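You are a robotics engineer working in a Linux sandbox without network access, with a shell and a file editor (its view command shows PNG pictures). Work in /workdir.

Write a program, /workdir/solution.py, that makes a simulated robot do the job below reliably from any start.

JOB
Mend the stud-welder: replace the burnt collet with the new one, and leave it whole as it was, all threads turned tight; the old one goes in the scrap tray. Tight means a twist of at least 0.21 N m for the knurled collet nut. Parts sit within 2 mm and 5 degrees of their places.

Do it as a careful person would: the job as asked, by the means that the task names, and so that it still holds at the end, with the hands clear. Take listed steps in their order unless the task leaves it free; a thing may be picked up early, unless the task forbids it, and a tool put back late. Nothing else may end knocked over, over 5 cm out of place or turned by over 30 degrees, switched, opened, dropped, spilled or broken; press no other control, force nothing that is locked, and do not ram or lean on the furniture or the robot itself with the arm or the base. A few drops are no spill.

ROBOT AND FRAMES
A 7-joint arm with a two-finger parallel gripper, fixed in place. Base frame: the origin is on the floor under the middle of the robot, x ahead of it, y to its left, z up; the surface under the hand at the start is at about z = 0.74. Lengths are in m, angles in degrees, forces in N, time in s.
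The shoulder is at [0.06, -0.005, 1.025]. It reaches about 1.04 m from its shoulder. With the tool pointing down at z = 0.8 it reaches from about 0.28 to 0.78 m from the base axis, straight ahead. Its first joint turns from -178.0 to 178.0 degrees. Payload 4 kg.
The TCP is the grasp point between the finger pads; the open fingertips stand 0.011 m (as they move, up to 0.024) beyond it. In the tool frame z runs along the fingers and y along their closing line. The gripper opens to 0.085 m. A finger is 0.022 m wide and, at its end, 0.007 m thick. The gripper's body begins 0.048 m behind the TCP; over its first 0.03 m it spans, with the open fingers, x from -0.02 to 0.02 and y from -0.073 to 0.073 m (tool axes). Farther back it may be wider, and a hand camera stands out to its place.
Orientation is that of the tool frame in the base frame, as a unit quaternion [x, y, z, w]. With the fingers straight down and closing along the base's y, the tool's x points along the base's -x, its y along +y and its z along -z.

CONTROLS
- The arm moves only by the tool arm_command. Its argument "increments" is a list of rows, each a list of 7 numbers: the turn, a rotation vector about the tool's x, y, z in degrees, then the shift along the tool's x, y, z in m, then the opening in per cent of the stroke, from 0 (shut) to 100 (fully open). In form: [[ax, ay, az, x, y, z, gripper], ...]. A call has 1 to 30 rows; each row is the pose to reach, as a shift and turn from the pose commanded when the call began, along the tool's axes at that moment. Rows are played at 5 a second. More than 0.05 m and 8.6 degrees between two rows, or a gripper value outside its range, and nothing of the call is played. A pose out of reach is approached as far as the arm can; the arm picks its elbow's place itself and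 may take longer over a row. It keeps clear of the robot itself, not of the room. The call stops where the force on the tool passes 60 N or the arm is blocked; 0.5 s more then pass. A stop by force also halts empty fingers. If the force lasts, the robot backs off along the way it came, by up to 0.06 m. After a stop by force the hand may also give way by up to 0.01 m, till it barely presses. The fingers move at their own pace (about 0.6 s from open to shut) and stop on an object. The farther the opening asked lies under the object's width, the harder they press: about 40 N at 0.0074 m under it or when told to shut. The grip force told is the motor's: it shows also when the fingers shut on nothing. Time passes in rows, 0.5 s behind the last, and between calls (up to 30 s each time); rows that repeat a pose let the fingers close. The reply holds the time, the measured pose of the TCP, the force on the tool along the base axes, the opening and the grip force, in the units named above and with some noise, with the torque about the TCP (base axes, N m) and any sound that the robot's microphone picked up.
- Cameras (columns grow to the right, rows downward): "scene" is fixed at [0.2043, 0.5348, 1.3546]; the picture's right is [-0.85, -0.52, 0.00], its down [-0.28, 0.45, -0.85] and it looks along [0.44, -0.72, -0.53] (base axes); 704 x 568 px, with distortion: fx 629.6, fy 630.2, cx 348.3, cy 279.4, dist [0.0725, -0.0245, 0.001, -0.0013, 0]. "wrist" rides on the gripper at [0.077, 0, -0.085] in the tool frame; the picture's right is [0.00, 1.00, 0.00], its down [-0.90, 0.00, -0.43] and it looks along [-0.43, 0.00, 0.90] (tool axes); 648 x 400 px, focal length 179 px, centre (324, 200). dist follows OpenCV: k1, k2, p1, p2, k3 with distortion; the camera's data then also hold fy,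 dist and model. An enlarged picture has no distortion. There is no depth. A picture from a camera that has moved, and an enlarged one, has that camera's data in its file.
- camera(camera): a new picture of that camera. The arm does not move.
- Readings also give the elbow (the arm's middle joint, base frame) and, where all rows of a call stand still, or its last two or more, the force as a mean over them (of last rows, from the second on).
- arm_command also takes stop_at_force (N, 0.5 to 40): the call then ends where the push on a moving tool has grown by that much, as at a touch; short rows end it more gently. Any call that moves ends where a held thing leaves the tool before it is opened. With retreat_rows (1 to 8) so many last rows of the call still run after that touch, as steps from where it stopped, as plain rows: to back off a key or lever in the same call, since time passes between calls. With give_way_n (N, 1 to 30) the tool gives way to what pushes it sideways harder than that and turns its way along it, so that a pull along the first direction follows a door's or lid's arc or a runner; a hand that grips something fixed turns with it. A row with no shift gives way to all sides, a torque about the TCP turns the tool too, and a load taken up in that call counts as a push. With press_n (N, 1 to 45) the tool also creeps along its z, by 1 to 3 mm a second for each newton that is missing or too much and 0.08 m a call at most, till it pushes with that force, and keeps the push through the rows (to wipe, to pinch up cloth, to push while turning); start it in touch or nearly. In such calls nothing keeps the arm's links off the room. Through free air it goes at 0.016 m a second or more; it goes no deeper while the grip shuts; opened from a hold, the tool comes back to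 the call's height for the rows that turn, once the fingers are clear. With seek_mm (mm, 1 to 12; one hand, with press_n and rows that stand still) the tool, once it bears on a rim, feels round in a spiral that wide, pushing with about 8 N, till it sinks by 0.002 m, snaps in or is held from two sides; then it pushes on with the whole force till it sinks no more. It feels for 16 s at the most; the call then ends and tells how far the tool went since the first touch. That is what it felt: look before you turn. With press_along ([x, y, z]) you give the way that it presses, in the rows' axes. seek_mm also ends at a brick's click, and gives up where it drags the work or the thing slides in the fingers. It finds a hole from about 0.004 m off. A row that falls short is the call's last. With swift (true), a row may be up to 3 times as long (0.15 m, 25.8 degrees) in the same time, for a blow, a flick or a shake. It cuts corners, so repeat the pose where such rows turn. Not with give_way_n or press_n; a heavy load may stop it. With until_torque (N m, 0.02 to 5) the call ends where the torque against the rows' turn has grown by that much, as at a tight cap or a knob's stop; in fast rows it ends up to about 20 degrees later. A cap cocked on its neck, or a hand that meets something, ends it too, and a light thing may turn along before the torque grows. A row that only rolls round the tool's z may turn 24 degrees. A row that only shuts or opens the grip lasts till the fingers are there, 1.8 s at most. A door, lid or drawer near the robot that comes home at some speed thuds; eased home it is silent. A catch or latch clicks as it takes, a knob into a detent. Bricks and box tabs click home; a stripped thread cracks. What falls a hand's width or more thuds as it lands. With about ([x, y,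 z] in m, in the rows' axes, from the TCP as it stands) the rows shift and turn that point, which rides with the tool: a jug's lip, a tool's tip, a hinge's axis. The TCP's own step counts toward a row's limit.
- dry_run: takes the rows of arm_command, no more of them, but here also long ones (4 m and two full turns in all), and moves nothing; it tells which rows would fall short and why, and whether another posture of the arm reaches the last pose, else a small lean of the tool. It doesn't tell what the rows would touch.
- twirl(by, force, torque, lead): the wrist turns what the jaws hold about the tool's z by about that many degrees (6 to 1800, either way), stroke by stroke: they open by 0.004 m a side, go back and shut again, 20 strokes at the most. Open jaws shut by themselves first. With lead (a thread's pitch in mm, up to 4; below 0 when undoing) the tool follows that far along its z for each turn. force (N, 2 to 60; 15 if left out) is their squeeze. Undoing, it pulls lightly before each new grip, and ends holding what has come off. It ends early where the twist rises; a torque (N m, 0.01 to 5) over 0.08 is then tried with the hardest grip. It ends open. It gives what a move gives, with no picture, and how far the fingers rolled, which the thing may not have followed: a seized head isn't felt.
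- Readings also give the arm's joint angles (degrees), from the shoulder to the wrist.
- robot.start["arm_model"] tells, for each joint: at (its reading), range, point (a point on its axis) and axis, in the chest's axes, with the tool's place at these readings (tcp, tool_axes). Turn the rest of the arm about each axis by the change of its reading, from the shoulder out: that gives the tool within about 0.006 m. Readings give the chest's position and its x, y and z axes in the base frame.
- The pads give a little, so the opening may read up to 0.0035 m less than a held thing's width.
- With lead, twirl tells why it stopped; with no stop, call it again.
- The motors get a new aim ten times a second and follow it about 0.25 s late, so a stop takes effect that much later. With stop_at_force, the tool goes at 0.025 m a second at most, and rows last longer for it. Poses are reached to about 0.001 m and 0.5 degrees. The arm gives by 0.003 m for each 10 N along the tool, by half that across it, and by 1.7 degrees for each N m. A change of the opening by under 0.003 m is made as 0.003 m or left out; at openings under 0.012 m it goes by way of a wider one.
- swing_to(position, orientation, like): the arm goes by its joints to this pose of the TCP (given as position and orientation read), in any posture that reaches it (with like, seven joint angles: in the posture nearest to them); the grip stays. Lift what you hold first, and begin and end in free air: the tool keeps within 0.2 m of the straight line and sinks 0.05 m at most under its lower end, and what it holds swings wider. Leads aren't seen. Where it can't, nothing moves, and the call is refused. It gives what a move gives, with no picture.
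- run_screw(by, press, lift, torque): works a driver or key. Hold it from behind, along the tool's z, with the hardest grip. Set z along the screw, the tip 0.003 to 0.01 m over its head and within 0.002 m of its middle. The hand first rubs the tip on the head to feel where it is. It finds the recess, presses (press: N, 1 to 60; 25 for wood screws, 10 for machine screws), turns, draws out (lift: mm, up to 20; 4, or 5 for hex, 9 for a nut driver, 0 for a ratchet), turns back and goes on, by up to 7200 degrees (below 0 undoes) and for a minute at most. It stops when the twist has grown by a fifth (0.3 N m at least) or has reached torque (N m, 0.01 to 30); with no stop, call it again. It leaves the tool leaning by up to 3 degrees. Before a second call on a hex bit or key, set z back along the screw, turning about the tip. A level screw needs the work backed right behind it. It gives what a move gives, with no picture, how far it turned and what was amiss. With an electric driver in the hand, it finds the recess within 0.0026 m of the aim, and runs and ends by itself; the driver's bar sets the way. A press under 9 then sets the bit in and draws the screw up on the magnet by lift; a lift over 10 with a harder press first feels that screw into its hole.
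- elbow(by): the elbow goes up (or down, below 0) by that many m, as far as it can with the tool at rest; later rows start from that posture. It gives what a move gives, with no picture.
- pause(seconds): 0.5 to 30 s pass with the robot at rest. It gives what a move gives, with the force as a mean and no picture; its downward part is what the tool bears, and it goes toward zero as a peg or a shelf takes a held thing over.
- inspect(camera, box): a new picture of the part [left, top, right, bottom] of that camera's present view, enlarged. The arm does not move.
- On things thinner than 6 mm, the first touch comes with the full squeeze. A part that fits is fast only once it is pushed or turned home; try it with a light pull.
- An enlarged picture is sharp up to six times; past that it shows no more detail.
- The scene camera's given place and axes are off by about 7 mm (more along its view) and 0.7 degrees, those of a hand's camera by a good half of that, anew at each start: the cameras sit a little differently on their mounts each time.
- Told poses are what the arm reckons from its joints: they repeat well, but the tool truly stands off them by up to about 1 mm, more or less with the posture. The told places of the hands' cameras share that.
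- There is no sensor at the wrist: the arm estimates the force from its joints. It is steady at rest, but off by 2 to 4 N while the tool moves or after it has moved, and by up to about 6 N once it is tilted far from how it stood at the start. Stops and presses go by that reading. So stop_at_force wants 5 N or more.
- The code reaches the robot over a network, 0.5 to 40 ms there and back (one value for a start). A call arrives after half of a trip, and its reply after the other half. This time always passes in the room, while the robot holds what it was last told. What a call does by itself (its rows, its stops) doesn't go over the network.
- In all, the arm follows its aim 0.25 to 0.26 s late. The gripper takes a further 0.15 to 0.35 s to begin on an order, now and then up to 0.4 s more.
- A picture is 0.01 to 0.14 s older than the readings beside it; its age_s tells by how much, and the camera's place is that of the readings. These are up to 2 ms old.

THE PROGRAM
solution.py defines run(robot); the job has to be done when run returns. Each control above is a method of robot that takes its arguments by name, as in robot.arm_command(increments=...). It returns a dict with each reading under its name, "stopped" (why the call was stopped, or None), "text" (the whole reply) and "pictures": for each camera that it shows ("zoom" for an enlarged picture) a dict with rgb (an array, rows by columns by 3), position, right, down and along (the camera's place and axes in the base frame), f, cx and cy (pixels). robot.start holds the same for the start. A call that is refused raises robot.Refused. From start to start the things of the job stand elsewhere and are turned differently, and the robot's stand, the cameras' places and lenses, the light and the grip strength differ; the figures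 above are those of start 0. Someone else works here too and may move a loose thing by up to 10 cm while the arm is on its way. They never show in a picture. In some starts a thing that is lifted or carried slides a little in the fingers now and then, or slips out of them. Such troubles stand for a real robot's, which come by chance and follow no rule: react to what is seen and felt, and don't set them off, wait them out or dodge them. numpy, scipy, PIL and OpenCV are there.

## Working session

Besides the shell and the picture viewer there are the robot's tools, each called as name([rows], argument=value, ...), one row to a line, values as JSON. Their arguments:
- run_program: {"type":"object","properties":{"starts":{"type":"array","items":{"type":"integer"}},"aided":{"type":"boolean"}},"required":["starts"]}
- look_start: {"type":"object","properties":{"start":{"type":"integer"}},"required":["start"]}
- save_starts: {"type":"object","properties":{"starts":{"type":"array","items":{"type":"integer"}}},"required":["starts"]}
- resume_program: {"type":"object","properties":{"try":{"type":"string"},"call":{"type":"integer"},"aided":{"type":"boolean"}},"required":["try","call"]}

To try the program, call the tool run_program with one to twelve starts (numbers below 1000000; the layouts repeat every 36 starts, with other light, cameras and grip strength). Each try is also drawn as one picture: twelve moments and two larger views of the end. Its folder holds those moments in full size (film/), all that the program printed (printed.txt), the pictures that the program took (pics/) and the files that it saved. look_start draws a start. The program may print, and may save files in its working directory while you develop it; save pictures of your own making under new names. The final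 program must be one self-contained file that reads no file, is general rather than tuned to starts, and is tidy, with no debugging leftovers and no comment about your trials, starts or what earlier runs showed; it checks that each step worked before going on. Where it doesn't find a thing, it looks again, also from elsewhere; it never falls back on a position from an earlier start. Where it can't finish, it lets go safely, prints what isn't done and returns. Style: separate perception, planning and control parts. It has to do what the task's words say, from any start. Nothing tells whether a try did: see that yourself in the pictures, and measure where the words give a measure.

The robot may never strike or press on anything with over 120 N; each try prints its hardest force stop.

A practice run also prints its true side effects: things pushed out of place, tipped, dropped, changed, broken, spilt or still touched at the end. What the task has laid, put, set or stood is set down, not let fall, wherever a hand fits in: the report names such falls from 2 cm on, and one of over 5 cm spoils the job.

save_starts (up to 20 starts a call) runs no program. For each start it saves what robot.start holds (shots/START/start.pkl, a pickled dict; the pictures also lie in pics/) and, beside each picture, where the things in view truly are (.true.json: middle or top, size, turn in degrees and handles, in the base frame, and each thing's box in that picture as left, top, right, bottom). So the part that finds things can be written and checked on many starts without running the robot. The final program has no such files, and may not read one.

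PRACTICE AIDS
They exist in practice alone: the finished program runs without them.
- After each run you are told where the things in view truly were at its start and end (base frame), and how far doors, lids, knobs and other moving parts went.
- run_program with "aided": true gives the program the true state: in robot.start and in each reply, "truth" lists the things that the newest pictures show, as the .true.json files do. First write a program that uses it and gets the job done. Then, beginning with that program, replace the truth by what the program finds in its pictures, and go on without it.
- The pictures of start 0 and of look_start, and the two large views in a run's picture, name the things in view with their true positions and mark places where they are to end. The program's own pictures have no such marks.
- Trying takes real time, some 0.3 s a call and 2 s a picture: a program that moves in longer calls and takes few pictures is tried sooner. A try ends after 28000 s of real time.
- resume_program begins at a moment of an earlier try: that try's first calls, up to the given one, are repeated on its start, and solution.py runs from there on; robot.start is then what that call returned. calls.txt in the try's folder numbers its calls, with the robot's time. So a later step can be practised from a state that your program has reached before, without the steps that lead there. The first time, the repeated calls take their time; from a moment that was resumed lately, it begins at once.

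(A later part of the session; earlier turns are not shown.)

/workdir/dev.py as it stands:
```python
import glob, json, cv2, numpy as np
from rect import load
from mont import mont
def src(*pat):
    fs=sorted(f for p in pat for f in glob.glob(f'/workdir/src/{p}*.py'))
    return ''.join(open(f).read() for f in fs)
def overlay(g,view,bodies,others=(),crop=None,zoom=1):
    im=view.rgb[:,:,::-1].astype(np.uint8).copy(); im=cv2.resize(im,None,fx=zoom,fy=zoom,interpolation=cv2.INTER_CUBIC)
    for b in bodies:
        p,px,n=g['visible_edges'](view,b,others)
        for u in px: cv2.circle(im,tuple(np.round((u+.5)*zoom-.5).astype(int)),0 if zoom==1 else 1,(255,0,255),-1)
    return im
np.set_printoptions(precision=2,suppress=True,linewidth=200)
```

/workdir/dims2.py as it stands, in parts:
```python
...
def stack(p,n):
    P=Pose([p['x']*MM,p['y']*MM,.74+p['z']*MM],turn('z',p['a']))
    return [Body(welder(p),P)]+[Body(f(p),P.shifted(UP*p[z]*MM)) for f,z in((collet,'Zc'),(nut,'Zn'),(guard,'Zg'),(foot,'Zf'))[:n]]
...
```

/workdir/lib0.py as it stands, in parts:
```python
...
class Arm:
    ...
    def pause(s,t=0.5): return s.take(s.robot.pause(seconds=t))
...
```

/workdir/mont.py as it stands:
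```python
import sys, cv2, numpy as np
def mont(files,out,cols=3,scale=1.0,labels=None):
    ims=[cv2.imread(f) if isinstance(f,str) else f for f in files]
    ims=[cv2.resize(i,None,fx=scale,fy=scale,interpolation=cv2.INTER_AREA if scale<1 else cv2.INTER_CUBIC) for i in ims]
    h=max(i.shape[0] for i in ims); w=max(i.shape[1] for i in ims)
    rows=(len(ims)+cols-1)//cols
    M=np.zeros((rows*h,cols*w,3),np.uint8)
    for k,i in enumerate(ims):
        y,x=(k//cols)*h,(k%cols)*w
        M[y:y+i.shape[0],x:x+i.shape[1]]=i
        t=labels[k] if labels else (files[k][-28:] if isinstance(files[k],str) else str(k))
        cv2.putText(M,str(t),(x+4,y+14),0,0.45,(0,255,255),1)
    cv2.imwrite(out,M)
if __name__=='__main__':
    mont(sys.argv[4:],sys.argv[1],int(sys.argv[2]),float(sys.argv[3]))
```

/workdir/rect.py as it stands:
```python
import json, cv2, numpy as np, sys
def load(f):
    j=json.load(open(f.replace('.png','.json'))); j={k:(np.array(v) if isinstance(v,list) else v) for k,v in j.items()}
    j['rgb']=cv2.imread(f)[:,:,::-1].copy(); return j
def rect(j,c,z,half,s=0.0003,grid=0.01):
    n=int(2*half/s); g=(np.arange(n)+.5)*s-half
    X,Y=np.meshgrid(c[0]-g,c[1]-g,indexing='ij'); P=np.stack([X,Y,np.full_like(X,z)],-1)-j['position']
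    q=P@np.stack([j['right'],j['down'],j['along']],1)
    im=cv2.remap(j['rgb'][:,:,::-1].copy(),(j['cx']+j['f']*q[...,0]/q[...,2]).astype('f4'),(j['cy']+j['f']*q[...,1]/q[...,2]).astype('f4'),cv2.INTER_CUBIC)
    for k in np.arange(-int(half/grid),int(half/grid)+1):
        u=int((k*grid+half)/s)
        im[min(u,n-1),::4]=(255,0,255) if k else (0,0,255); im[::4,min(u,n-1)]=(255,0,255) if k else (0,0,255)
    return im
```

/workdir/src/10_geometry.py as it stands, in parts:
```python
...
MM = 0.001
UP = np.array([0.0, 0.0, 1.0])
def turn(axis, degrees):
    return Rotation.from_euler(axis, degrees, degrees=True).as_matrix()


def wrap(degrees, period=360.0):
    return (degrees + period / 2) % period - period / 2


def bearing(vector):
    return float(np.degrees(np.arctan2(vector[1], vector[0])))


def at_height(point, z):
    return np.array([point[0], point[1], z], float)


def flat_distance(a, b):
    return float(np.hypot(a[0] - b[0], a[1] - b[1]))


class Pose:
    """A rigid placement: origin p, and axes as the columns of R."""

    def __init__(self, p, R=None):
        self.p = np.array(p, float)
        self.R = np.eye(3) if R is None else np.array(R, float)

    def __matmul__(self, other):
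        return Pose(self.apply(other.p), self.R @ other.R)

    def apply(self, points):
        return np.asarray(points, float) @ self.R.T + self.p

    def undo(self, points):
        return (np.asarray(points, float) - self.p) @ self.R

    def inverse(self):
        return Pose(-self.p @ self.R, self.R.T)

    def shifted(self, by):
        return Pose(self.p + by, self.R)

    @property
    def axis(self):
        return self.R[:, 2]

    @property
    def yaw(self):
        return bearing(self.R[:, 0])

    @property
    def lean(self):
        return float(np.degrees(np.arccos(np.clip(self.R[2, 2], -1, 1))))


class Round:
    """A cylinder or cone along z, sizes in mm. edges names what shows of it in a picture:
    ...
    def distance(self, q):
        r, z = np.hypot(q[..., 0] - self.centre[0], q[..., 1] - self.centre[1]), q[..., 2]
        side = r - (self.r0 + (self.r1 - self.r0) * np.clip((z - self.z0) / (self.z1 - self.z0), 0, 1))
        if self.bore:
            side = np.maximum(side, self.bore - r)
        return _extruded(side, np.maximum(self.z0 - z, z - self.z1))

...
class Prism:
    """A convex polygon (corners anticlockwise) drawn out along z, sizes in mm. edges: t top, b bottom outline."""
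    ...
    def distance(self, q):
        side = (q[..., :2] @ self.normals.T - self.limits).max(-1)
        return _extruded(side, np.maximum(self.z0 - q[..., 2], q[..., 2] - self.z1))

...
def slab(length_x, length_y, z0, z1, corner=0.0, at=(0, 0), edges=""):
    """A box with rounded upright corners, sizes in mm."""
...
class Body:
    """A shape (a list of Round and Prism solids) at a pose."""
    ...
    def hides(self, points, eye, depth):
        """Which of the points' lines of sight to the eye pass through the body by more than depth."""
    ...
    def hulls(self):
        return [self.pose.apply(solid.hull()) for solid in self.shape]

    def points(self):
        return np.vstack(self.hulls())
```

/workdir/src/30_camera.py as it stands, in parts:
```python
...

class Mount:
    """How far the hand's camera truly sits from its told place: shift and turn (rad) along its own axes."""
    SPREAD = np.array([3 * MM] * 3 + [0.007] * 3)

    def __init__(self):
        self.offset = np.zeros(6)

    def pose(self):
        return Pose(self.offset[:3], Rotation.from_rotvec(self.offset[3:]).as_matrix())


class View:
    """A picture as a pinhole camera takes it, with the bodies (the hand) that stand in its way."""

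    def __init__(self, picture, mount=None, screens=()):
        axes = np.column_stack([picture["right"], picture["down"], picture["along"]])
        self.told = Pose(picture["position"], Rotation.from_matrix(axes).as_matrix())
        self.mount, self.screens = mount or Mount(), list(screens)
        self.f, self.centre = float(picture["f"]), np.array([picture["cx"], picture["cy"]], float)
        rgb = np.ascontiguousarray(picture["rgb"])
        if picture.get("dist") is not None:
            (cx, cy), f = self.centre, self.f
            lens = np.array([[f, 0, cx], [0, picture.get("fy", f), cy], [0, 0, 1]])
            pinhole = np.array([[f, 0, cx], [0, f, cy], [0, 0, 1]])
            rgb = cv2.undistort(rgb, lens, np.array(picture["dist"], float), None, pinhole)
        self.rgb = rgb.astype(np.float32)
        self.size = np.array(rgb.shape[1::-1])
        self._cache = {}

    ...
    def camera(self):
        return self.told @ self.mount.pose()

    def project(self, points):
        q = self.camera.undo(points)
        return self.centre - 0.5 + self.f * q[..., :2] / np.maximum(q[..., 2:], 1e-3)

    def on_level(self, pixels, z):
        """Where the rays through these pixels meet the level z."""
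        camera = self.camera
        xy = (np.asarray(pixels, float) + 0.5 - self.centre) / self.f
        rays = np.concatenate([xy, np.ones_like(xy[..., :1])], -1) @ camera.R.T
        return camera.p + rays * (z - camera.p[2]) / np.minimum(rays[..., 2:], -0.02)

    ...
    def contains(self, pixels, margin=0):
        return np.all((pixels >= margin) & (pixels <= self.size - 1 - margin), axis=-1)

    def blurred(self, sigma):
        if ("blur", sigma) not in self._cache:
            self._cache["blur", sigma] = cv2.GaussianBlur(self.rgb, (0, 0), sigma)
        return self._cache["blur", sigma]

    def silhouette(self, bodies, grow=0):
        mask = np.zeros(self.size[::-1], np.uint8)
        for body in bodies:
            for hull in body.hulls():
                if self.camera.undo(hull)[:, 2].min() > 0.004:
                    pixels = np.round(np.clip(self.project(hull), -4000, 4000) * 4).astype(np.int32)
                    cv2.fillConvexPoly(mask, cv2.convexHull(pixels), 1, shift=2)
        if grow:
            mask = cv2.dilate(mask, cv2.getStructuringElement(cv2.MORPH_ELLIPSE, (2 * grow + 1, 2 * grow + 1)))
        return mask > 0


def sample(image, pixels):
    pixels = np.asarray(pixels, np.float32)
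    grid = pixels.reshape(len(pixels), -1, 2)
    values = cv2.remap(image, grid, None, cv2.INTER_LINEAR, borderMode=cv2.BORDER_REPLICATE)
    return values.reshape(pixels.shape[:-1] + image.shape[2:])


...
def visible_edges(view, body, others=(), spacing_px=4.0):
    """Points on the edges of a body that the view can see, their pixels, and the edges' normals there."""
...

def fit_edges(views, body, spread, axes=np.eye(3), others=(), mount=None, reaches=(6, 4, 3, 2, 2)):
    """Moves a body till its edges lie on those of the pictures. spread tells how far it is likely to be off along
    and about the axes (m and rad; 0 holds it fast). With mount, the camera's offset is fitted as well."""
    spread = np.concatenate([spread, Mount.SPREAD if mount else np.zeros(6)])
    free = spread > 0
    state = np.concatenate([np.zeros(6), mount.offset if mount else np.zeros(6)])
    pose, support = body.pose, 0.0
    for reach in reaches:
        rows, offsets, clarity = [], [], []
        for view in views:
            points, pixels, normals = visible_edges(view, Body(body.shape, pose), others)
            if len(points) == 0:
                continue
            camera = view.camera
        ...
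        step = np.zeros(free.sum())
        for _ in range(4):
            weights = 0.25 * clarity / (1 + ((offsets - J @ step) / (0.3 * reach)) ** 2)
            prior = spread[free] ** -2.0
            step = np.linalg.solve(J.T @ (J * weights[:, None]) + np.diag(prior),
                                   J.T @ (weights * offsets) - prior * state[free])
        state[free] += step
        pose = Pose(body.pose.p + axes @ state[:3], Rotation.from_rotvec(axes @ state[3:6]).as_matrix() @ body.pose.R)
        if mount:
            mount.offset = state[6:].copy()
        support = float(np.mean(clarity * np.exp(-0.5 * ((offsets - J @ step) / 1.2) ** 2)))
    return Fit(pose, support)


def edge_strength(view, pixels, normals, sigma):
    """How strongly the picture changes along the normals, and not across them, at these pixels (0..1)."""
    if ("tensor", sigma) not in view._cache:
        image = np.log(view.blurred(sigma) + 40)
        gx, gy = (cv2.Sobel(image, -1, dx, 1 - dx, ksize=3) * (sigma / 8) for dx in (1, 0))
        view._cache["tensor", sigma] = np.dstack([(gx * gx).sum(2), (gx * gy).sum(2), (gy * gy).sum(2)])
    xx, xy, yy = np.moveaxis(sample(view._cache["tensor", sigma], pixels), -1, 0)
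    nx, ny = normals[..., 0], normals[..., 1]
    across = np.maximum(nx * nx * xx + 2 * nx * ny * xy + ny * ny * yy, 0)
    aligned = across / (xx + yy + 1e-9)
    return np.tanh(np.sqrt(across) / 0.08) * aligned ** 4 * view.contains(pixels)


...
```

View /workdir/v/a.png

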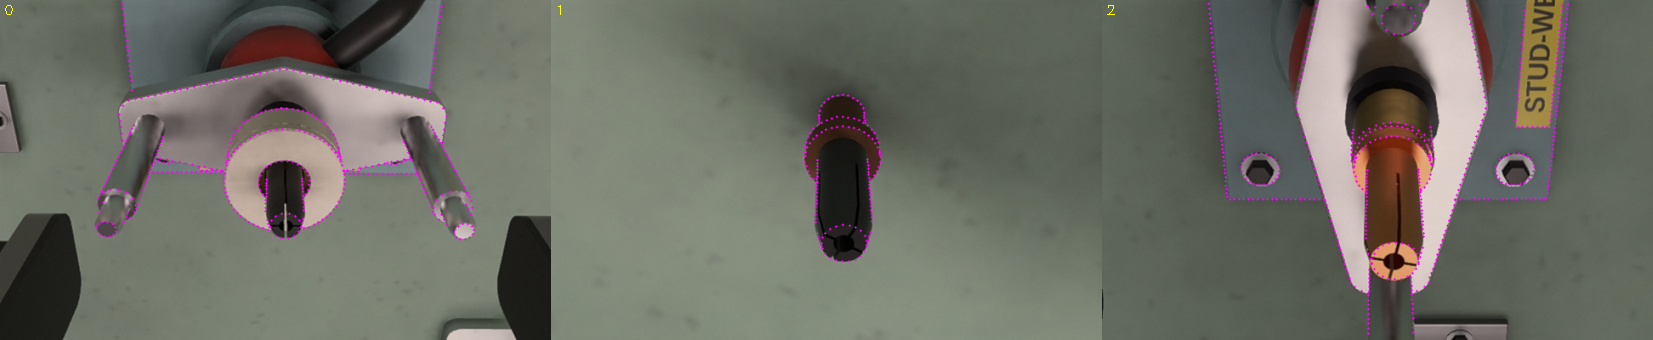

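```bash
cd /workdir; cat > src/00_head.py <<'EOF'
"""Mend a stud-welder: swap its burnt collet for the new one and put the head together again.

The head is a stack on one upright spindle: collet, knurled nut, spatter guard, and the gun foot on two pins.
Parts of this file: geometry, models of the things, perception, planning, control, the job.
Lengths are in m, angles in degrees and forces in N, unless it says otherwise.
"""
from dataclasses import dataclass
from itertools import islice, product

import cv2
import numpy as np
from scipy import ndimage
from scipy.spatial import cKDTree
from scipy.spatial.transform import Rotation


class Mishap(Exception):
    """A step went wrong in a way that another try may mend."""


class GiveUp(Exception):
    """The job can't be finished."""


EOF
python3 - <<'EOF'
s=open('/workdir/src/10_geometry.py').read()
s=s.replace('''    def points(self):
        return np.vstack(self.hulls())
''','''    def corners(self):
        return np.vstack(self.hulls())

    def skin(self, step=3 * MM):
        """Points spread over the body's surface."""
        solids = [grid(*(np.linspace(a, b, int((b - a) / step) + 2) for a, b in zip(solid.low, solid.high)))
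                  for solid in self.shape]
        points = self.pose.apply(np.vstack(solids))
        depth = self.distance(points)
        return np.vstack([points[(depth < 0.2 * step) & (depth > -0.8 * step)], self.corners()])

''')
s=s.replace('''class Pose:
''','''def angle_between(a, b):
    return float(np.degrees(np.arctan2(np.linalg.norm(np.cross(a, b)), np.dot(a, b))))


def unit(vector):
    return vector / np.linalg.norm(vector)


def grid(xs, ys, zs):
    return np.stack(np.meshgrid(xs, ys, zs, indexing="ij"), -1).reshape(-1, 3)


def spaced(reach, step):
    """Steps to both sides of 0, as far as reach."""
    count = int(round(reach / step))
    return np.arange(-count, count + 1) * step


class Pose:
''').replace("float(np.degrees(np.arccos(np.clip(self.R[2, 2], -1, 1))))","angle_between(self.axis, UP)")
s=s.replace('''    @property
    def axis(self):''','''    def turn_to(self, other):
        """The rotation vector, about this pose's own axes, that leads to the other's orientation."""
        return Rotation.from_matrix(self.R.T @ other.R).as_rotvec(degrees=True)

    @property
    def axis(self):''')
open('/workdir/src/10_geometry.py','w').write(s.rstrip('\n')+'\n\n\n')
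EOF
cat > src/20_models.py <<'EOF'
# ======================================================================================================
# Models of the things (shapes in mm, each with its origin in the middle of its underside)
# ======================================================================================================

BENCH = 0.74
SIDES = (-1, 1)


@dataclass(eq=False)
class Thing:
    name: str
    shape: list
    colour: str         # the colour that it is known by
    patches: list       # the solids that show this colour
    rests: list         # the orientations in which it may be found

    def at(self, pose):
        return Body(self.shape, pose)

    @property
    def mark(self):
        """The middle of its main patch of colour."""
        return (self.patches[0].low + self.patches[0].high) / 2


@dataclass(eq=False)
class Part(Thing):
    width: float        # across the grip
    grip_at: float      # the height on its axis at which the pads take it
    seat: float         # the height of its underside on the welder
    entry: float        # the height of what it is slipped over or into
    leans: tuple        # the leans of its axis at which it can be set down
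    is_round: bool = True


def round_rests(lying):
    return [np.eye(3), turn("y", 180)] + [turn("yz", (lying, yaw)) for yaw in range(0, 360, 15)]


def collet(name, colour):
    shape = [Round(5.85, 0, 17, edges="bs"), Round(8.9, 17, 21.8, edges="tbs"), Round(5.9, 21.8, 47.8, edges="s"),
             Round(5.9, 47.8, 54, top_radius=4.55, edges="ts")]
    return Part(name, shape, colour, [Round(5, 26, 48)], round_rests(97),
                width=12 * MM, grip_at=41 * MM, seat=78 * MM, entry=95 * MM, leans=(0, 97))


NEW_COLLET, BURNT_COLLET = collet("new collet", "warm"), collet("burnt collet", "dark")
NUT = Part("collet nut",
           [Round(15.8, 0, 16, bore=10, edges="bsu"), Round(15.05, 16, 19.9, bore=6.7, edges="th")],
           "warm", [Round(15, 2, 18, bore=11)], round_rests(90),
           width=32 * MM, grip_at=14 * MM, seat=85 * MM, entry=132 * MM, leans=(0, 90, 180))
GUARD = Part("spatter guard",
             [Round(19.7, 0, 12.8, bore=16.7, edges="bsu"), Round(19.9, 12.8, 15.8, bore=8.35, edges="th")],
             "pale", [Round(19, 8, 15, bore=12)], round_rests(90),
             width=40 * MM, grip_at=12 * MM, seat=93 * MM, entry=132 * MM, leans=(0, 90, 180))
FOOT = Part("gun foot",
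            [slab(38.2, 128, 0, 9, corner=8.2, edges="tb"), Round(14.9, 9, 26.1, bore=10.85, edges="tsh"),
             *(Round(4.15, 5, 9.01, at=(0, 52 * side), edges="t") for side in SIDES)],
            "warm", [Round(14.5, 12, 26, bore=11)], [turn("z", yaw) for yaw in range(0, 180, 5)],
            width=38 * MM, grip_at=12 * MM, seat=122.3 * MM, entry=134 * MM, leans=(0,), is_round=False)
STACK = (BURNT_COLLET, NUT, GUARD, FOOT)

THREAD_PITCH, THREAD_LENGTH = 1.5 * MM, 4.5 * MM

YOKE_HALF = [(10.4, -60.3), (25.2, 0), (10.4, 60.3), (7, 63.3), (-7, 63.3)][1:]
LABEL = slab(12.15, 85.6, 0, 7.7, at=(-51.2, 0), edges="t")
WELDER_PLATE = [slab(118.7, 148.7, 0, 6.7, edges="t")]
WELDER_WORKS = [
    LABEL,
    *(Round(6.9, 5, 8.2, at=(46.1 * a, 60.25 * b), edges="t") for a in SIDES for b in SIDES),    # washers
    Round(36, 6, 24), Round(30, 24, 61),                                                         # body
    Prism([(25.2, 0), (11, 60.3), (7, 63.3), (-7, 63.3), (-11, 60.3), (-25.2, 0),
           (-11, -60.3), (-7, -63.3), (7, -63.3), (11, -60.3)], 60, 69.7, edges="t"),            # yoke
    Round(12, 69, 82), Round(9.7, 82, 95.1, bore=6.05, edges="tsh"),                             # spindle
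    *(Round(5.95, 69, 122.2, at=(0, 52 * side), edges="ts") for side in SIDES),                  # legs
    *(Round(3.9, 122.2, 130, at=(0, 52 * side), edges="s") for side in SIDES),                   # pins
    *(Round(3.9, 130, 134.2, top_radius=2.75, at=(0, 52 * side), edges="t") for side in SIDES),
    Prism([(10, -25), (34, -60), (48, -50), (25, -12)], 20, 50),                                 # cable
    Prism([(34, -52), (40, -150), (62, -150), (50, -52)], 0, 40)]
WELDER_BARE = WELDER_PLATE + WELDER_WORKS


def raised(solid, by):
    """A copy of a solid, so many m higher."""
    twin = copy(solid)
    twin.z0, twin.z1, twin.low, twin.high = solid.z0 + by, solid.z1 + by, solid.low + by * UP, solid.high + by * UP
    return twin


WELDER = Thing("stud-welder", WELDER_BARE + [raised(solid, part.seat) for part in STACK for solid in part.shape],
               "warm", [raised(FOOT.patches[0], FOOT.seat), LABEL], [turn("z", yaw) for yaw in range(0, 360, 5)])

TRAY_SIZE, TRAY_FLOOR, TRAY_RIM = np.array([150, 110]), 4, 25
TRAY = [slab(*TRAY_SIZE, 0, TRAY_FLOOR),
        *(slab(4, TRAY_SIZE[1], 0, TRAY_RIM, at=(side * (TRAY_SIZE[0] / 2 - 2), 0)) for side in SIDES),
        *(slab(TRAY_SIZE[0], 4, 0, TRAY_RIM, at=(0, side * (TRAY_SIZE[1] / 2 - 2))) for side in SIDES)]

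# ---- the hand, in the tool's frame -------------------------------------------------------------------

FULLY_OPEN = 0.085
HAND_BACK = [Round(40, -200, -95), Round(48, -360, -200),                                   # housing and wrist
             slab(60, 44, -135, -82, at=(70, 0)), slab(46, 94, -195, -143, at=(53, 0)),     # cameras
             slab(22, 38, -152, -103, at=(-46, 0)), slab(30, 146, -110, -45)]               # junction box, links


def fingertip(opening):
    """How far the fingertips stand beyond the TCP."""
    return float(np.interp(opening, [0.02, 0.04, 0.06, FULLY_OPEN], [0.024, 0.0225, 0.019, 0.011]))


def fingers(opening):
    inner, tip = opening / MM / 2, fingertip(opening) / MM
    shape = [slab(42, 70, -95, -50)]
    for side in SIDES:
        shape += [slab(22, 7, tip - 37.5, tip, at=(0, side * (inner + 3.5))),
                  slab(16, 8, tip - 45, tip - 5, at=(0, side * (inner + 10))),
                  slab(28, 34, tip - 70, tip - 38, at=(0, side * (inner + 17))),
                  slab(40, 16, tip - 70, tip - 45, at=(0, side * (inner + 5)))]
    return shape


EOF
sed -i '/^YOKE_HALF/d' src/20_models.py; sed -i 's/^from dataclasses/from copy import copy\n&/' src/00_head.py
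python3 - <<'EOF'
s=open('/workdir/src/30_camera.py').read()
a=s.index('class Mount'); b=s.index('class View')
s=s[:a]+'''# Tests on how much redder, bluer and lighter than the bench a pixel is (logarithms of the ratios).
COLOURS = {
    "bench": lambda red, blue, light: (abs(red) < 0.07) & (abs(blue) < 0.065) & (abs(light) < 0.7),
    "warm": lambda red, blue, light: (red > 0.2) & (blue < -0.12) & (blue < -0.25 * red),
    "pale": lambda red, blue, light: (red > 0.08) & (red < 0.3) & (abs(blue) < 0.13) & (light > -0.3),
    "dark": lambda red, blue, light: (light < -0.7) & (red < 0.4) & (blue > -0.15),
    "red": lambda red, blue, light: (red > 0.55) & (blue > -0.2)}


class Calibration:
    """What is learnt about a camera: how the bench looks in it, and how far it truly sits from its told place
    (shift, and turn in rad, along its own axes)."""
    SPREAD = np.array([3 * MM] * 3 + [0.007] * 3)

    def __init__(self):
        self.offset, self.bench = np.zeros(6), np.zeros(3)

    def pose(self):
        return Pose(self.offset[:3], Rotation.from_rotvec(self.offset[3:]).as_matrix())

    def learn_bench(self, views):
        """Takes the commonest green of these views for the bench's colour."""
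        logs = np.vstack([np.log(view.blurred(1.0) + 4).reshape(-1, 3)[::7] for view in views])
        tints = logs[:, [0, 2]] - logs[:, [1]]
        green = (tints.sum(1) < -0.1) & (tints.max(1) < 0.03) & (logs[:, 1] > 4)
        counts, reds, blues = np.histogram2d(*tints[green].T, bins=50, range=[(-0.45, 0.05)] * 2)
        i, j = np.unravel_index(ndimage.gaussian_filter(counts, 2).argmax(), counts.shape)
        alike = green & (np.linalg.norm(tints - (reds[i], blues[j]), axis=1) < 0.06)
        if alike.any():
            self.bench = np.median(logs[alike] - logs[alike, 1:2], axis=0) + np.median(logs[alike, 1])


'''+s[b:]
s=s.replace('picture, mount=None, screens=()','picture, calibration, screens=()').replace('self.mount, self.screens = mount or Mount(), list(screens)','self.calibration, self.screens = calibration, list(screens)').replace('self.mount.pose()','self.calibration.pose()')
s=s.replace('''    def silhouette(''','''    def colour(self, name):
        log = np.log(self.blurred(1.0) + 4) - self.calibration.bench
        mask = COLOURS[name](log[..., 0] - log[..., 1], log[..., 2] - log[..., 1], log[..., 1])
        return mask & ~self.silhouette(self.screens, grow=2)

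    def change(self, sigma):
        """The structure tensor (xx, xy, yy): in which direction, and how fast, the picture changes."""
        if ("change", sigma) not in self._cache:
            image = np.log(self.blurred(sigma) + 40)
            gx, gy = (cv2.Sobel(image, -1, dx, 1 - dx, ksize=3) * (sigma / 8) for dx in (1, 0))
            self._cache["change", sigma] = np.dstack([(gx * gx).sum(2), (gx * gy).sum(2), (gy * gy).sum(2)])
        return self._cache["change", sigma]

    def silhouette(''')
s=s.replace('others=(), mount=None, reaches=(6, 4, 3, 2, 2)','others=(), calibration=None, reaches=(6, 4, 3, 2, 2)').replace("With mount, the camera's offset is fitted as well.","With calibration, the camera's offset is fitted as well.")
s=s.replace('Mount.SPREAD if mount','Calibration.SPREAD if calibration').replace('mount.offset if mount','calibration.offset if calibration').replace('        if mount:\n            mount.offset','        if calibration:\n            calibration.offset')
s=s[:s.index('def edge_strength')]+'''def match_scores(views, thing, pose, shifts, others, sigma):
    """How well a thing, at a pose plus each of the shifts, matches the views' edges and colours (0..1)."""
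    patch = Body(thing.patches, pose).skin(4 * MM)
    patch = patch[::max(1, len(patch) // 40)]
    scores = np.zeros(len(shifts))
    for view in views:
        scale = view.scale(pose.p)
        points, _, normals = visible_edges(view, thing.at(pose), others, spacing_px=max(3 * MM * scale, 3))
        if len(points) < 6:
            continue
        every = max(1, len(points) // 70)
        (nx, ny), pixels = normals[::every].T, view.project(points[::every] + shifts[:, None])
        xx, xy, yy = np.moveaxis(sample(view.change(round(max(sigma * scale, 0.8), 0)), pixels), -1, 0)
        across = np.maximum(nx * nx * xx + 2 * nx * ny * xy + ny * ny * yy, 0)
        edges = np.tanh(np.sqrt(across) / 0.08) * (across / (xx + yy + 1e-9)) ** 4 * view.contains(pixels)
        filled = sample(view.patches(thing.colour), view.project(patch + shifts[:, None]))
        scores += 0.75 * edges.mean(axis=1) + 0.25 * filled.mean(axis=1)
    return scores / len(views)


def best_matches(views, thing, poses, shifts, others=(), sigma=1.2 * MM):
    """Slides each pose to where it matches best. Lists (score, pose), the best first."""
    found = []
    for pose in poses:
        scores = match_scores(views, thing, pose, shifts, others, sigma)
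        found.append((float(scores.max()), pose.shifted(shifts[scores.argmax()])))
    return sorted(found, key=lambda match: -match[0])


'''
s=s.replace('''    def colour(self, name):
        log = np.log(self.blurred(1.0) + 4) - self.calibration.bench
        mask = COLOURS[name](log[..., 0] - log[..., 1], log[..., 2] - log[..., 1], log[..., 1])
        return mask & ~self.silhouette(self.screens, grow=2)
''','''    def patches(self, colour):
        """1 where the picture shows this colour, and not the hand; 0 elsewhere."""
        if colour not in self._cache:
            log = np.log(self.blurred(1.0) + 4) - self.calibration.bench
            mask = COLOURS[colour](log[..., 0] - log[..., 1], log[..., 2] - log[..., 1], log[..., 1])
            self._cache[colour] = (mask & ~self.silhouette(self.screens, grow=2)).astype(np.float32)
        return self._cache[colour]
''')
open('/workdir/src/30_camera.py','w').write(s)
EOF
cat > t.py <<'EOF'
from dev import *
import pickle
exec(src('00','10','20','30'))
D=pickle.load(open('D.pkl','rb')); d=pickle.load(open('cal3.pkl','rb'))
c=Calibration(); c.offset=np.array([d[f'm0_{i}']*(MM if i<3 else np.pi/180) for i in range(6)])
V=lambda i:View(D[i]['pic'],c,[Body(fingers(D[i]['w']),Pose(D[i]['p'],D[i]['R']))])
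c.learn_bench([V(1)]); print(np.exp(c.bench))
def outl(v,bodies,z=1):
    im=cv2.resize((255*(v.rgb[:,:,::-1]/255)**.7).astype('u1'),None,fx=z,fy=z)
    m=cv2.resize(v.silhouette(bodies).astype('u1'),None,fx=z,fy=z); cv2.drawContours(im,cv2.findContours(m,cv2.RETR_LIST,1)[0],-1,(255,0,255),1); return im
W=Pose([.58957,-.22936,.74]); ims=[]
for i in (1,7,48): v=V(i); ims.append(outl(v,v.screens))
for f in ('017_start0/pics/002_wrist','017_start0/pics/020_wrist','017_start0/pics/005_zoom'):
    v=View(load(f'runs/{f}.png'),c); im=outl(v,[WELDER.at(W)],3 if 'wrist' in f else 1)
    if 'wrist' in f: u=(v.project(W.apply([0.02,-.04,.03]))*3).astype(int); im=np.pad(im,((300,300),(400,400),(0,0)))[u[1]+100:u[1]+500,u[0]+76:u[0]+724]
    ims.append(im)
mont(ims,'v/a.png',3,.8)
EOF
rm -f v/*; python3 t.py
```

```text
[129.36 136.99 122.45]
```

View /workdir/v/a.png

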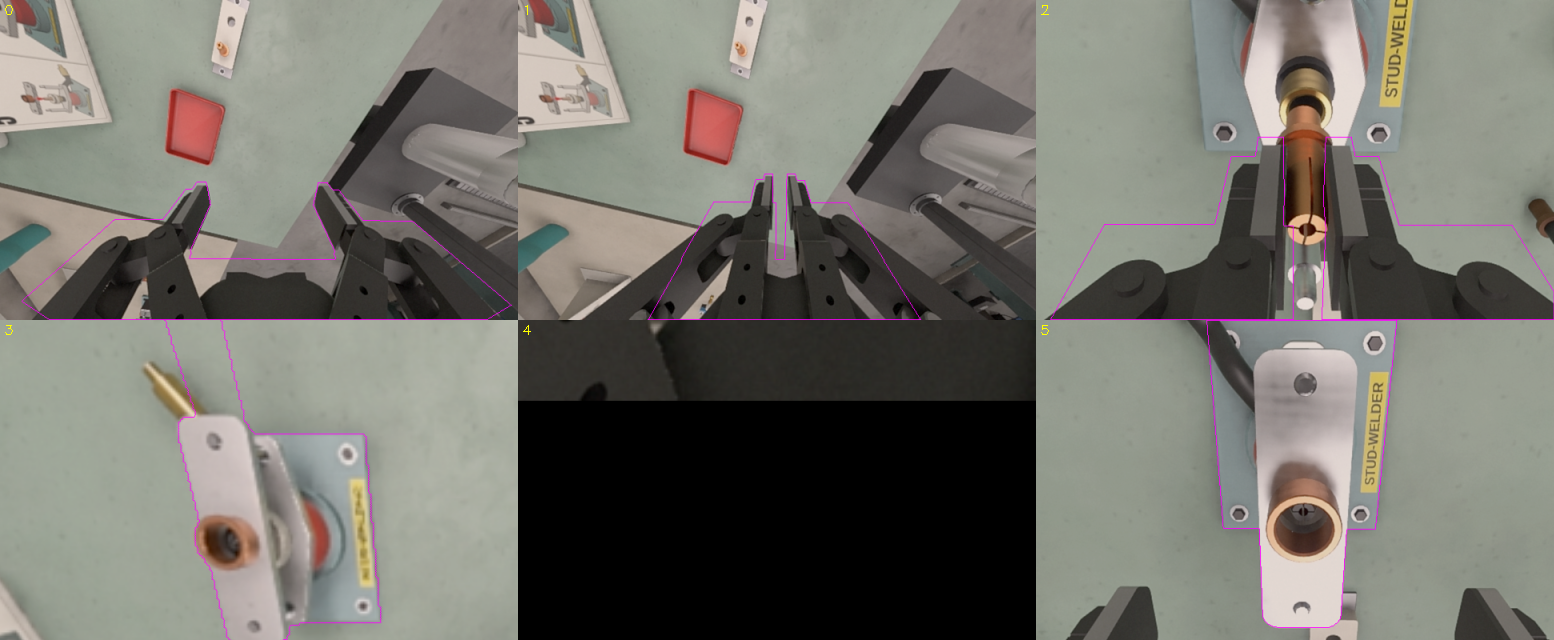

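```bash
cd /workdir; rm -f v/*; cat > t.py <<'EOF'
from dev import *
import pickle
exec(src('00','10','20','30'))
d=pickle.load(open('cal2.pkl','rb')); ims=[]
for s,f in ((0,'017_start0/pics/002_wrist'),(0,'004_start0/pics/018_zoom'),(0,'017_start0/pics/000_wrist'),(12,'017_start12/pics/002_wrist'),(5,'017_start5/pics/000_wrist')):
    c=Calibration(); c.offset=np.array([d[f'm{s}_{i}']*(MM if i<3 else np.pi/180) for i in range(6)])
    W=Pose([d[f'x{s}']*MM,d[f'y{s}']*MM,.74],turn('z',d[f'a{s}'])); v=View(load(f'runs/{f}.png'),c); print(W.undo(v.camera.p))
    X,Y=np.meshgrid(np.arange(-.02,.14,.0005),-np.arange(-.0,.2,.0005)); im=sample(v.rgb,v.project(W.apply(np.stack([X,Y,0*X+.008],-1))))[:,:,::-1].astype('u1').copy()
    im[::40,::3]=(255,0,255); im[::3,::40]=(255,0,255); ims.append(im)
mont(ims,'v/a.png',5)
EOF
python3 t.py
```

```text
[-0.14 -0.01  0.42]
[-0.04  0.06  0.32]
[-0.23  0.07  0.44]
[-0.17  0.01  0.42]
[-0.25 -0.12  0.46]
```

View /workdir/v/a.png

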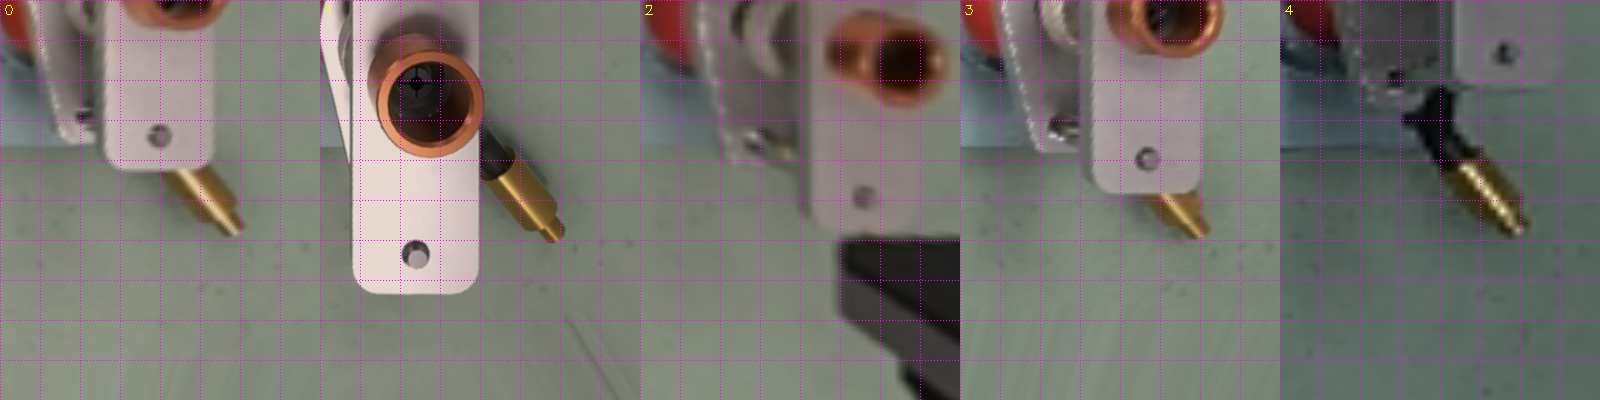

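```bash
cd /workdir; python3 - <<'EOF'
s=open('src/20_models.py').read()
a=s.index("    Prism([(10, -25)"); b=s.index("WELDER_BARE")
s=s[:a]+'''    Prism([(9.5, -28.5), (36.5, -61), (53.5, -47), (26.5, -14.5)], 10, 52),                      # cable
    Prism([(36.5, -61), (92.5, -128.5), (109.5, -114.5), (53.5, -47)], 0, 22)]                   # plug
'''+s[b:]
s=s.replace("slab(22, 38, -152, -103, at=(-46, 0)), slab(30, 146, -110, -45)]               # junction box, links","slab(22, 38, -152, -103, at=(-46, 0))]                                         # junction box")
s=s.replace("shape = [slab(42, 70, -95, -50)]","shape = [slab(42, 70, -95, -52), slab(28, 140, -108, -56)]")
s=s.replace("FULLY_OPEN = 0.085\n","FULLY_OPEN = 0.085\nHAND_CAMERA = Pose([0.077, 0, -0.085], turn(\"zy\", (90, -25.4)))\n")
open('src/20_models.py','w').write(s)
EOF
cat > src/35_finding.py <<'EOF'
# ---- the bench and what stands on it -----------------------------------------------------------------

class BenchMap:
    """How tall things on the bench can be at the most: a line of sight that ends on bare bench is free of them."""
    CELL, LEVELS = 5 * MM, np.arange(0, 0.281, 0.01)

    def __init__(self, middle, views):
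        steps = spaced(0.6, self.CELL)
        self.cells = at_height(middle, BENCH) + grid(steps, steps, [0.0]).reshape(len(steps), len(steps), 3)
        self.height = np.full(self.cells.shape[:2], self.LEVELS[-1])
        for view in views:
            self.carve(view)
        islands, _ = ndimage.label(ndimage.binary_opening(self.height == 0, iterations=2))
        if not islands.any():
            raise GiveUp("no bare bench is in sight")
        largest = islands == 1 + np.bincount(islands.ravel())[1:].argmax()
        outline = cv2.convexHull(np.argwhere(largest)[:, ::-1].astype(np.int32))
        self.top = cv2.fillConvexPoly(np.zeros(largest.shape, np.uint8), outline, 1) > 0

    def carve(self, view, loose=()):
        """Takes a view in. Loose bodies are kept track of elsewhere, and count as not there."""
        bare = cv2.morphologyEx(view.patches("bench"), cv2.MORPH_OPEN, np.ones((3, 3)))
        bare[view.silhouette(loose, grow=5)] = 1
        for z in self.LEVELS[:-1]:
            i, j = np.nonzero(self.height > z)
            pixels = view.project(self.cells[i, j] + z * UP)
            seen = view.contains(pixels, 1)
            column, row = np.round(pixels[seen]).astype(int).T
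            seen[seen] = bare[row, column] > 0
            self.height[i[seen], j[seen]] = z

    def points(self, modelled):
        """Points on the skin of all that stands on the bench, save the bodies that there are models of."""
        height = self.height * self.top
        for body in modelled:
            height[self._under(body)] = 0
        solid = height[..., None] >= self.LEVELS[1:]
        i, j, k = np.nonzero(solid & ~ndimage.binary_erosion(solid))
        return self.cells[i, j] + np.outer(self.LEVELS[1:][k], UP)

    def room(self, bodies):
        """For each cell, how far the nearest thing or edge of the bench is."""
        bare = (self.height == 0) & self.top
        for body in bodies:
            bare &= ~self._under(body, margin=0)
        return ndimage.distance_transform_edt(bare) * self.CELL

    def may_hold_a_part(self, point):
        i, j = np.round((point - self.cells[0, 0])[:2] / self.CELL).astype(int)
        return 0 <= min(i, j) and max(i, j) < len(self.top) and self.top[i, j] and self.height[i, j] < 0.2

    def _under(self, body, margin=3):
        mask = np.zeros(self.top.shape, np.uint8)
        for hull in body.hulls():
            corners = np.round((hull - self.cells[0, 0])[:, [1, 0]] / self.CELL).astype(np.int32)
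            cv2.fillConvexPoly(mask, cv2.convexHull(corners), 1)
        return cv2.dilate(mask, np.ones((2 * margin + 1,) * 2)) > 0


def blobs(view, colour, level, known=()):
    """Lists (points on the level, area) of each patch of a colour that the known bodies don't account for."""
    mask = (view.patches(colour) * ~view.silhouette(known, grow=2)).astype(np.uint8)
    count, labels = cv2.connectedComponents(cv2.dilate(mask, np.ones((3, 3))))
    found = []
    for label, box in zip(range(1, count), ndimage.find_objects(labels)):
        pixels = np.argwhere((labels[box] == label) & (mask[box] > 0))[:, ::-1] + (box[1].start, box[0].start)
        points = view.on_level(pixels, level)
        found.append((points, len(pixels) / view.scale(points.mean(0)) ** 2))
    return found


def likely_spots(view, thing, known=()):
    """Where the view shows about as much of a thing's colour as the thing has."""
    return [points.mean(0) for points, area in blobs(view, thing.colour, BENCH + thing.mark[2], known)
            if 40 * MM ** 2 < area < 2600 * MM ** 2]


def spot_welder(views):
    """The welder's rough pose, from the copper shroud on its top; None if no view shows it."""
    shifts = grid(spaced(12 * MM, 2 * MM), spaced(12 * MM, 2 * MM), [0.0])
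    matches = [(0.0, None)]
    for view in views:
        for spot in likely_spots(view, WELDER):
            if flat_distance(spot, view.camera.p) < 0.5:
                poses = [Pose(at_height(spot, BENCH), R) for R in WELDER.rests]
                matches.append(best_matches([view], WELDER, poses, shifts, sigma=2 * MM)[0])
    score, pose = max(matches, key=lambda match: match[0])
    return pose if score > 0.45 else None


def spot_tray(view, known):
    """The pose of the red scrap tray, or None if the view doesn't show the whole of it."""
    for points, area in blobs(view, "red", BENCH + 0.6 * TRAY_RIM * MM, known):
        if area > 0.4 * np.prod(TRAY_SIZE * MM):
            middle, size, angle = cv2.minAreaRect((points[:, :2] / MM).astype(np.float32))
            if np.all(abs(np.sort(size)[::-1] - TRAY_SIZE - 6) < 22):
                return Pose(at_height(np.array(middle) * MM, BENCH), turn("z", angle + (size[1] > size[0]) * 90))
    return None


# ---- the parts ---------------------------------------------------------------------------------------

SURE, LIKELY = 0.6, 0.45        # how much of a fit the pictures bear out


def likely_middles(views, part, near, others):
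    """Points near a spot at which all views show the part's colour, the likeliest first."""
    points = at_height(near, BENCH) + grid(spaced(0.06, 0.004), spaced(0.06, 0.004), np.arange(0.006, 0.16, 0.004))
    votes = 1 - 2 * (points[:, 2] - BENCH) - 4 * np.linalg.norm((points - near)[:, :2], axis=1)
    for view in views:
        colour = view.patches(part.colour) * np.where(view.silhouette(others), 0.4, 1).astype(np.float32)
        blurred = cv2.GaussianBlur(colour, (0, 0), 0.3 * part.width * view.scale(near))
        pixels = view.project(points)
        votes *= sample(blurred, pixels.reshape(31, -1, 2)).ravel() * view.contains(pixels)
    while votes.max() > 0.01:
        middle = points[votes.argmax()]
        yield middle
        votes[np.linalg.norm(points - middle, axis=1) < 0.025] = 0


def settle(views, part, pose, others):
    """Fits a part that is nearly at this pose, and takes a lean too small to tell for none."""
    turning = 0.0 if part.is_round else 0.1
    fit = fit_edges(views, part.at(pose), [4 * MM] * 3 + [0.15, 0.15, turning], pose.R, others, reaches=(8, 5, 3, 2))
    if fit.pose.lean < 3:
        upright = part.at(Pose(fit.pose.p, turn("z", fit.pose.yaw)))
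        fit = fit_edges(views, upright, [2 * MM] * 3 + [0, 0, turning], others=others, reaches=(3, 2, 2))
    patch = Body(part.patches, fit.pose).skin()
    filled = np.mean([sample(view.patches(part.colour), view.project(patch)).mean() for view in views])
    return Fit(fit.pose, fit.support * min(1.0, 0.5 + 2 * filled))


def locate(views, part, near, others, expected=None):
    """The pose of a part that lies or stands near a spot, or None."""
    shifts = grid(*[spaced(12 * MM, 2 * MM)] * 3)
    best = Fit(None, 0.0)
    if expected:
        best = settle(views, part, best_matches(views, part, [expected], shifts, others)[0][1], others)
    for middle in islice(likely_middles(views, part, near, others), 3):
        if best.support > SURE:
            break
        poses = [Pose(middle - R @ part.mark, R) for R in part.rests]
        fits = [settle(views, part, pose, others) for _, pose in best_matches(views, part, poses, shifts, others)[:5]]
        best = max(best, *fits, key=lambda fit: fit.support)
    return best.pose if best.support > LIKELY else None


def locate_again(view, part, pose, others):
    """The pose of a part, if it still is within a few mm of where it was; else None."""
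    shifts = grid(spaced(3 * MM, 0.5 * MM), spaced(3 * MM, 0.5 * MM), [0.0])
    pose = best_matches([view], part, [pose], shifts, others, sigma=0.4 * MM)[0][1]
    fit = fit_edges([view], part.at(pose), [MM, MM, 0, 0, 0, 0.01], others=others)
    return fit.pose if fit.support > LIKELY else None


def locate_in_hand(view, part, pose, tool):
    """The pose of a held part, which may have slid in the fingers; None if the view doesn't bear one out."""
    best = Fit(None, 0.0)
    for sideways, tilts in ((0.0, [0]), (8 * MM, range(-30, 31, 6))):
        shifts = grid(spaced(sideways, MM), [0.0], np.arange(-12, 30, 0.5 + sideways / MM / 16) * MM) @ tool.R.T
        grip = tool.apply([0, 0, 0.012])
        turns = [Rotation.from_rotvec(tool.R[:, 1] * tilt, degrees=True).as_matrix() for tilt in tilts]
        poses = [Pose(grip + R @ (pose.p - grip), R @ pose.R) for R in turns]
        guess = best_matches([view], part, poses, shifts, sigma=0.5 * MM)[0][1]
        spread = [2 * MM, 0.5 * MM, 2 * MM, 0, 0.05, 0] if sideways else [0.2 * MM, 0.5 * MM, 2 * MM, 0, 0.003, 0]
        fit = fit_edges([view], part.at(guess), spread, tool.R)
        best = max(best, fit, key=lambda fit: fit.support)
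        if best.support > SURE:
            break
    return best.pose if best.support > LIKELY else None


EOF
cat > src/50_planning.py <<'EOF'
# ======================================================================================================
# Planning
# ======================================================================================================

class Scene:
    """What is known of the workplace."""

    def __init__(self):
        self.bench = self.welder = self.tray = None
        self.parts = {}         # the poses of the parts that rest somewhere
        self.last_seen = {}     # the last poses of those that are lost

    def seat(self, part):
        return self.welder.shifted(part.seat * UP)

    def on_spindle(self, part):
        return part in self.parts and flat_distance(self.parts[part].p, self.welder.p) < 4 * MM

    def in_tray(self, part):
        inside = np.append(TRAY_SIZE / 2, TRAY_RIM) * MM
        return np.all(abs(self.tray.undo(self.parts[part].apply([0, 0, part.grip_at / 3]))) < inside)

    def lose(self, part, pose):
        self.parts.pop(part, None)
        self.last_seen[part] = pose

    def bodies(self, without=None, welder=WELDER_BARE):
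        return [Body(welder, self.welder)] + [part.at(pose) for part, pose in self.parts.items() if part is not without]

    def obstacles(self, without=None):
        fixed = [Body(WELDER_BARE, self.welder)] + ([Body(TRAY, self.tray)] if self.tray else [])
        skins = [body.skin() for body in fixed + self.bodies(without)[1:]]
        return np.vstack([self.bench.points(fixed), *skins])


@dataclass
class Held:
    """A part in the hand, with its pose in the tool's frame."""
    part: Part
    pose: Pose

    @property
    def slant(self):
        """The tool's tilt at which the part is upright."""
        return float(np.degrees(np.arctan2(self.pose.axis[0], -self.pose.axis[2])))

    def resting_tilts(self):
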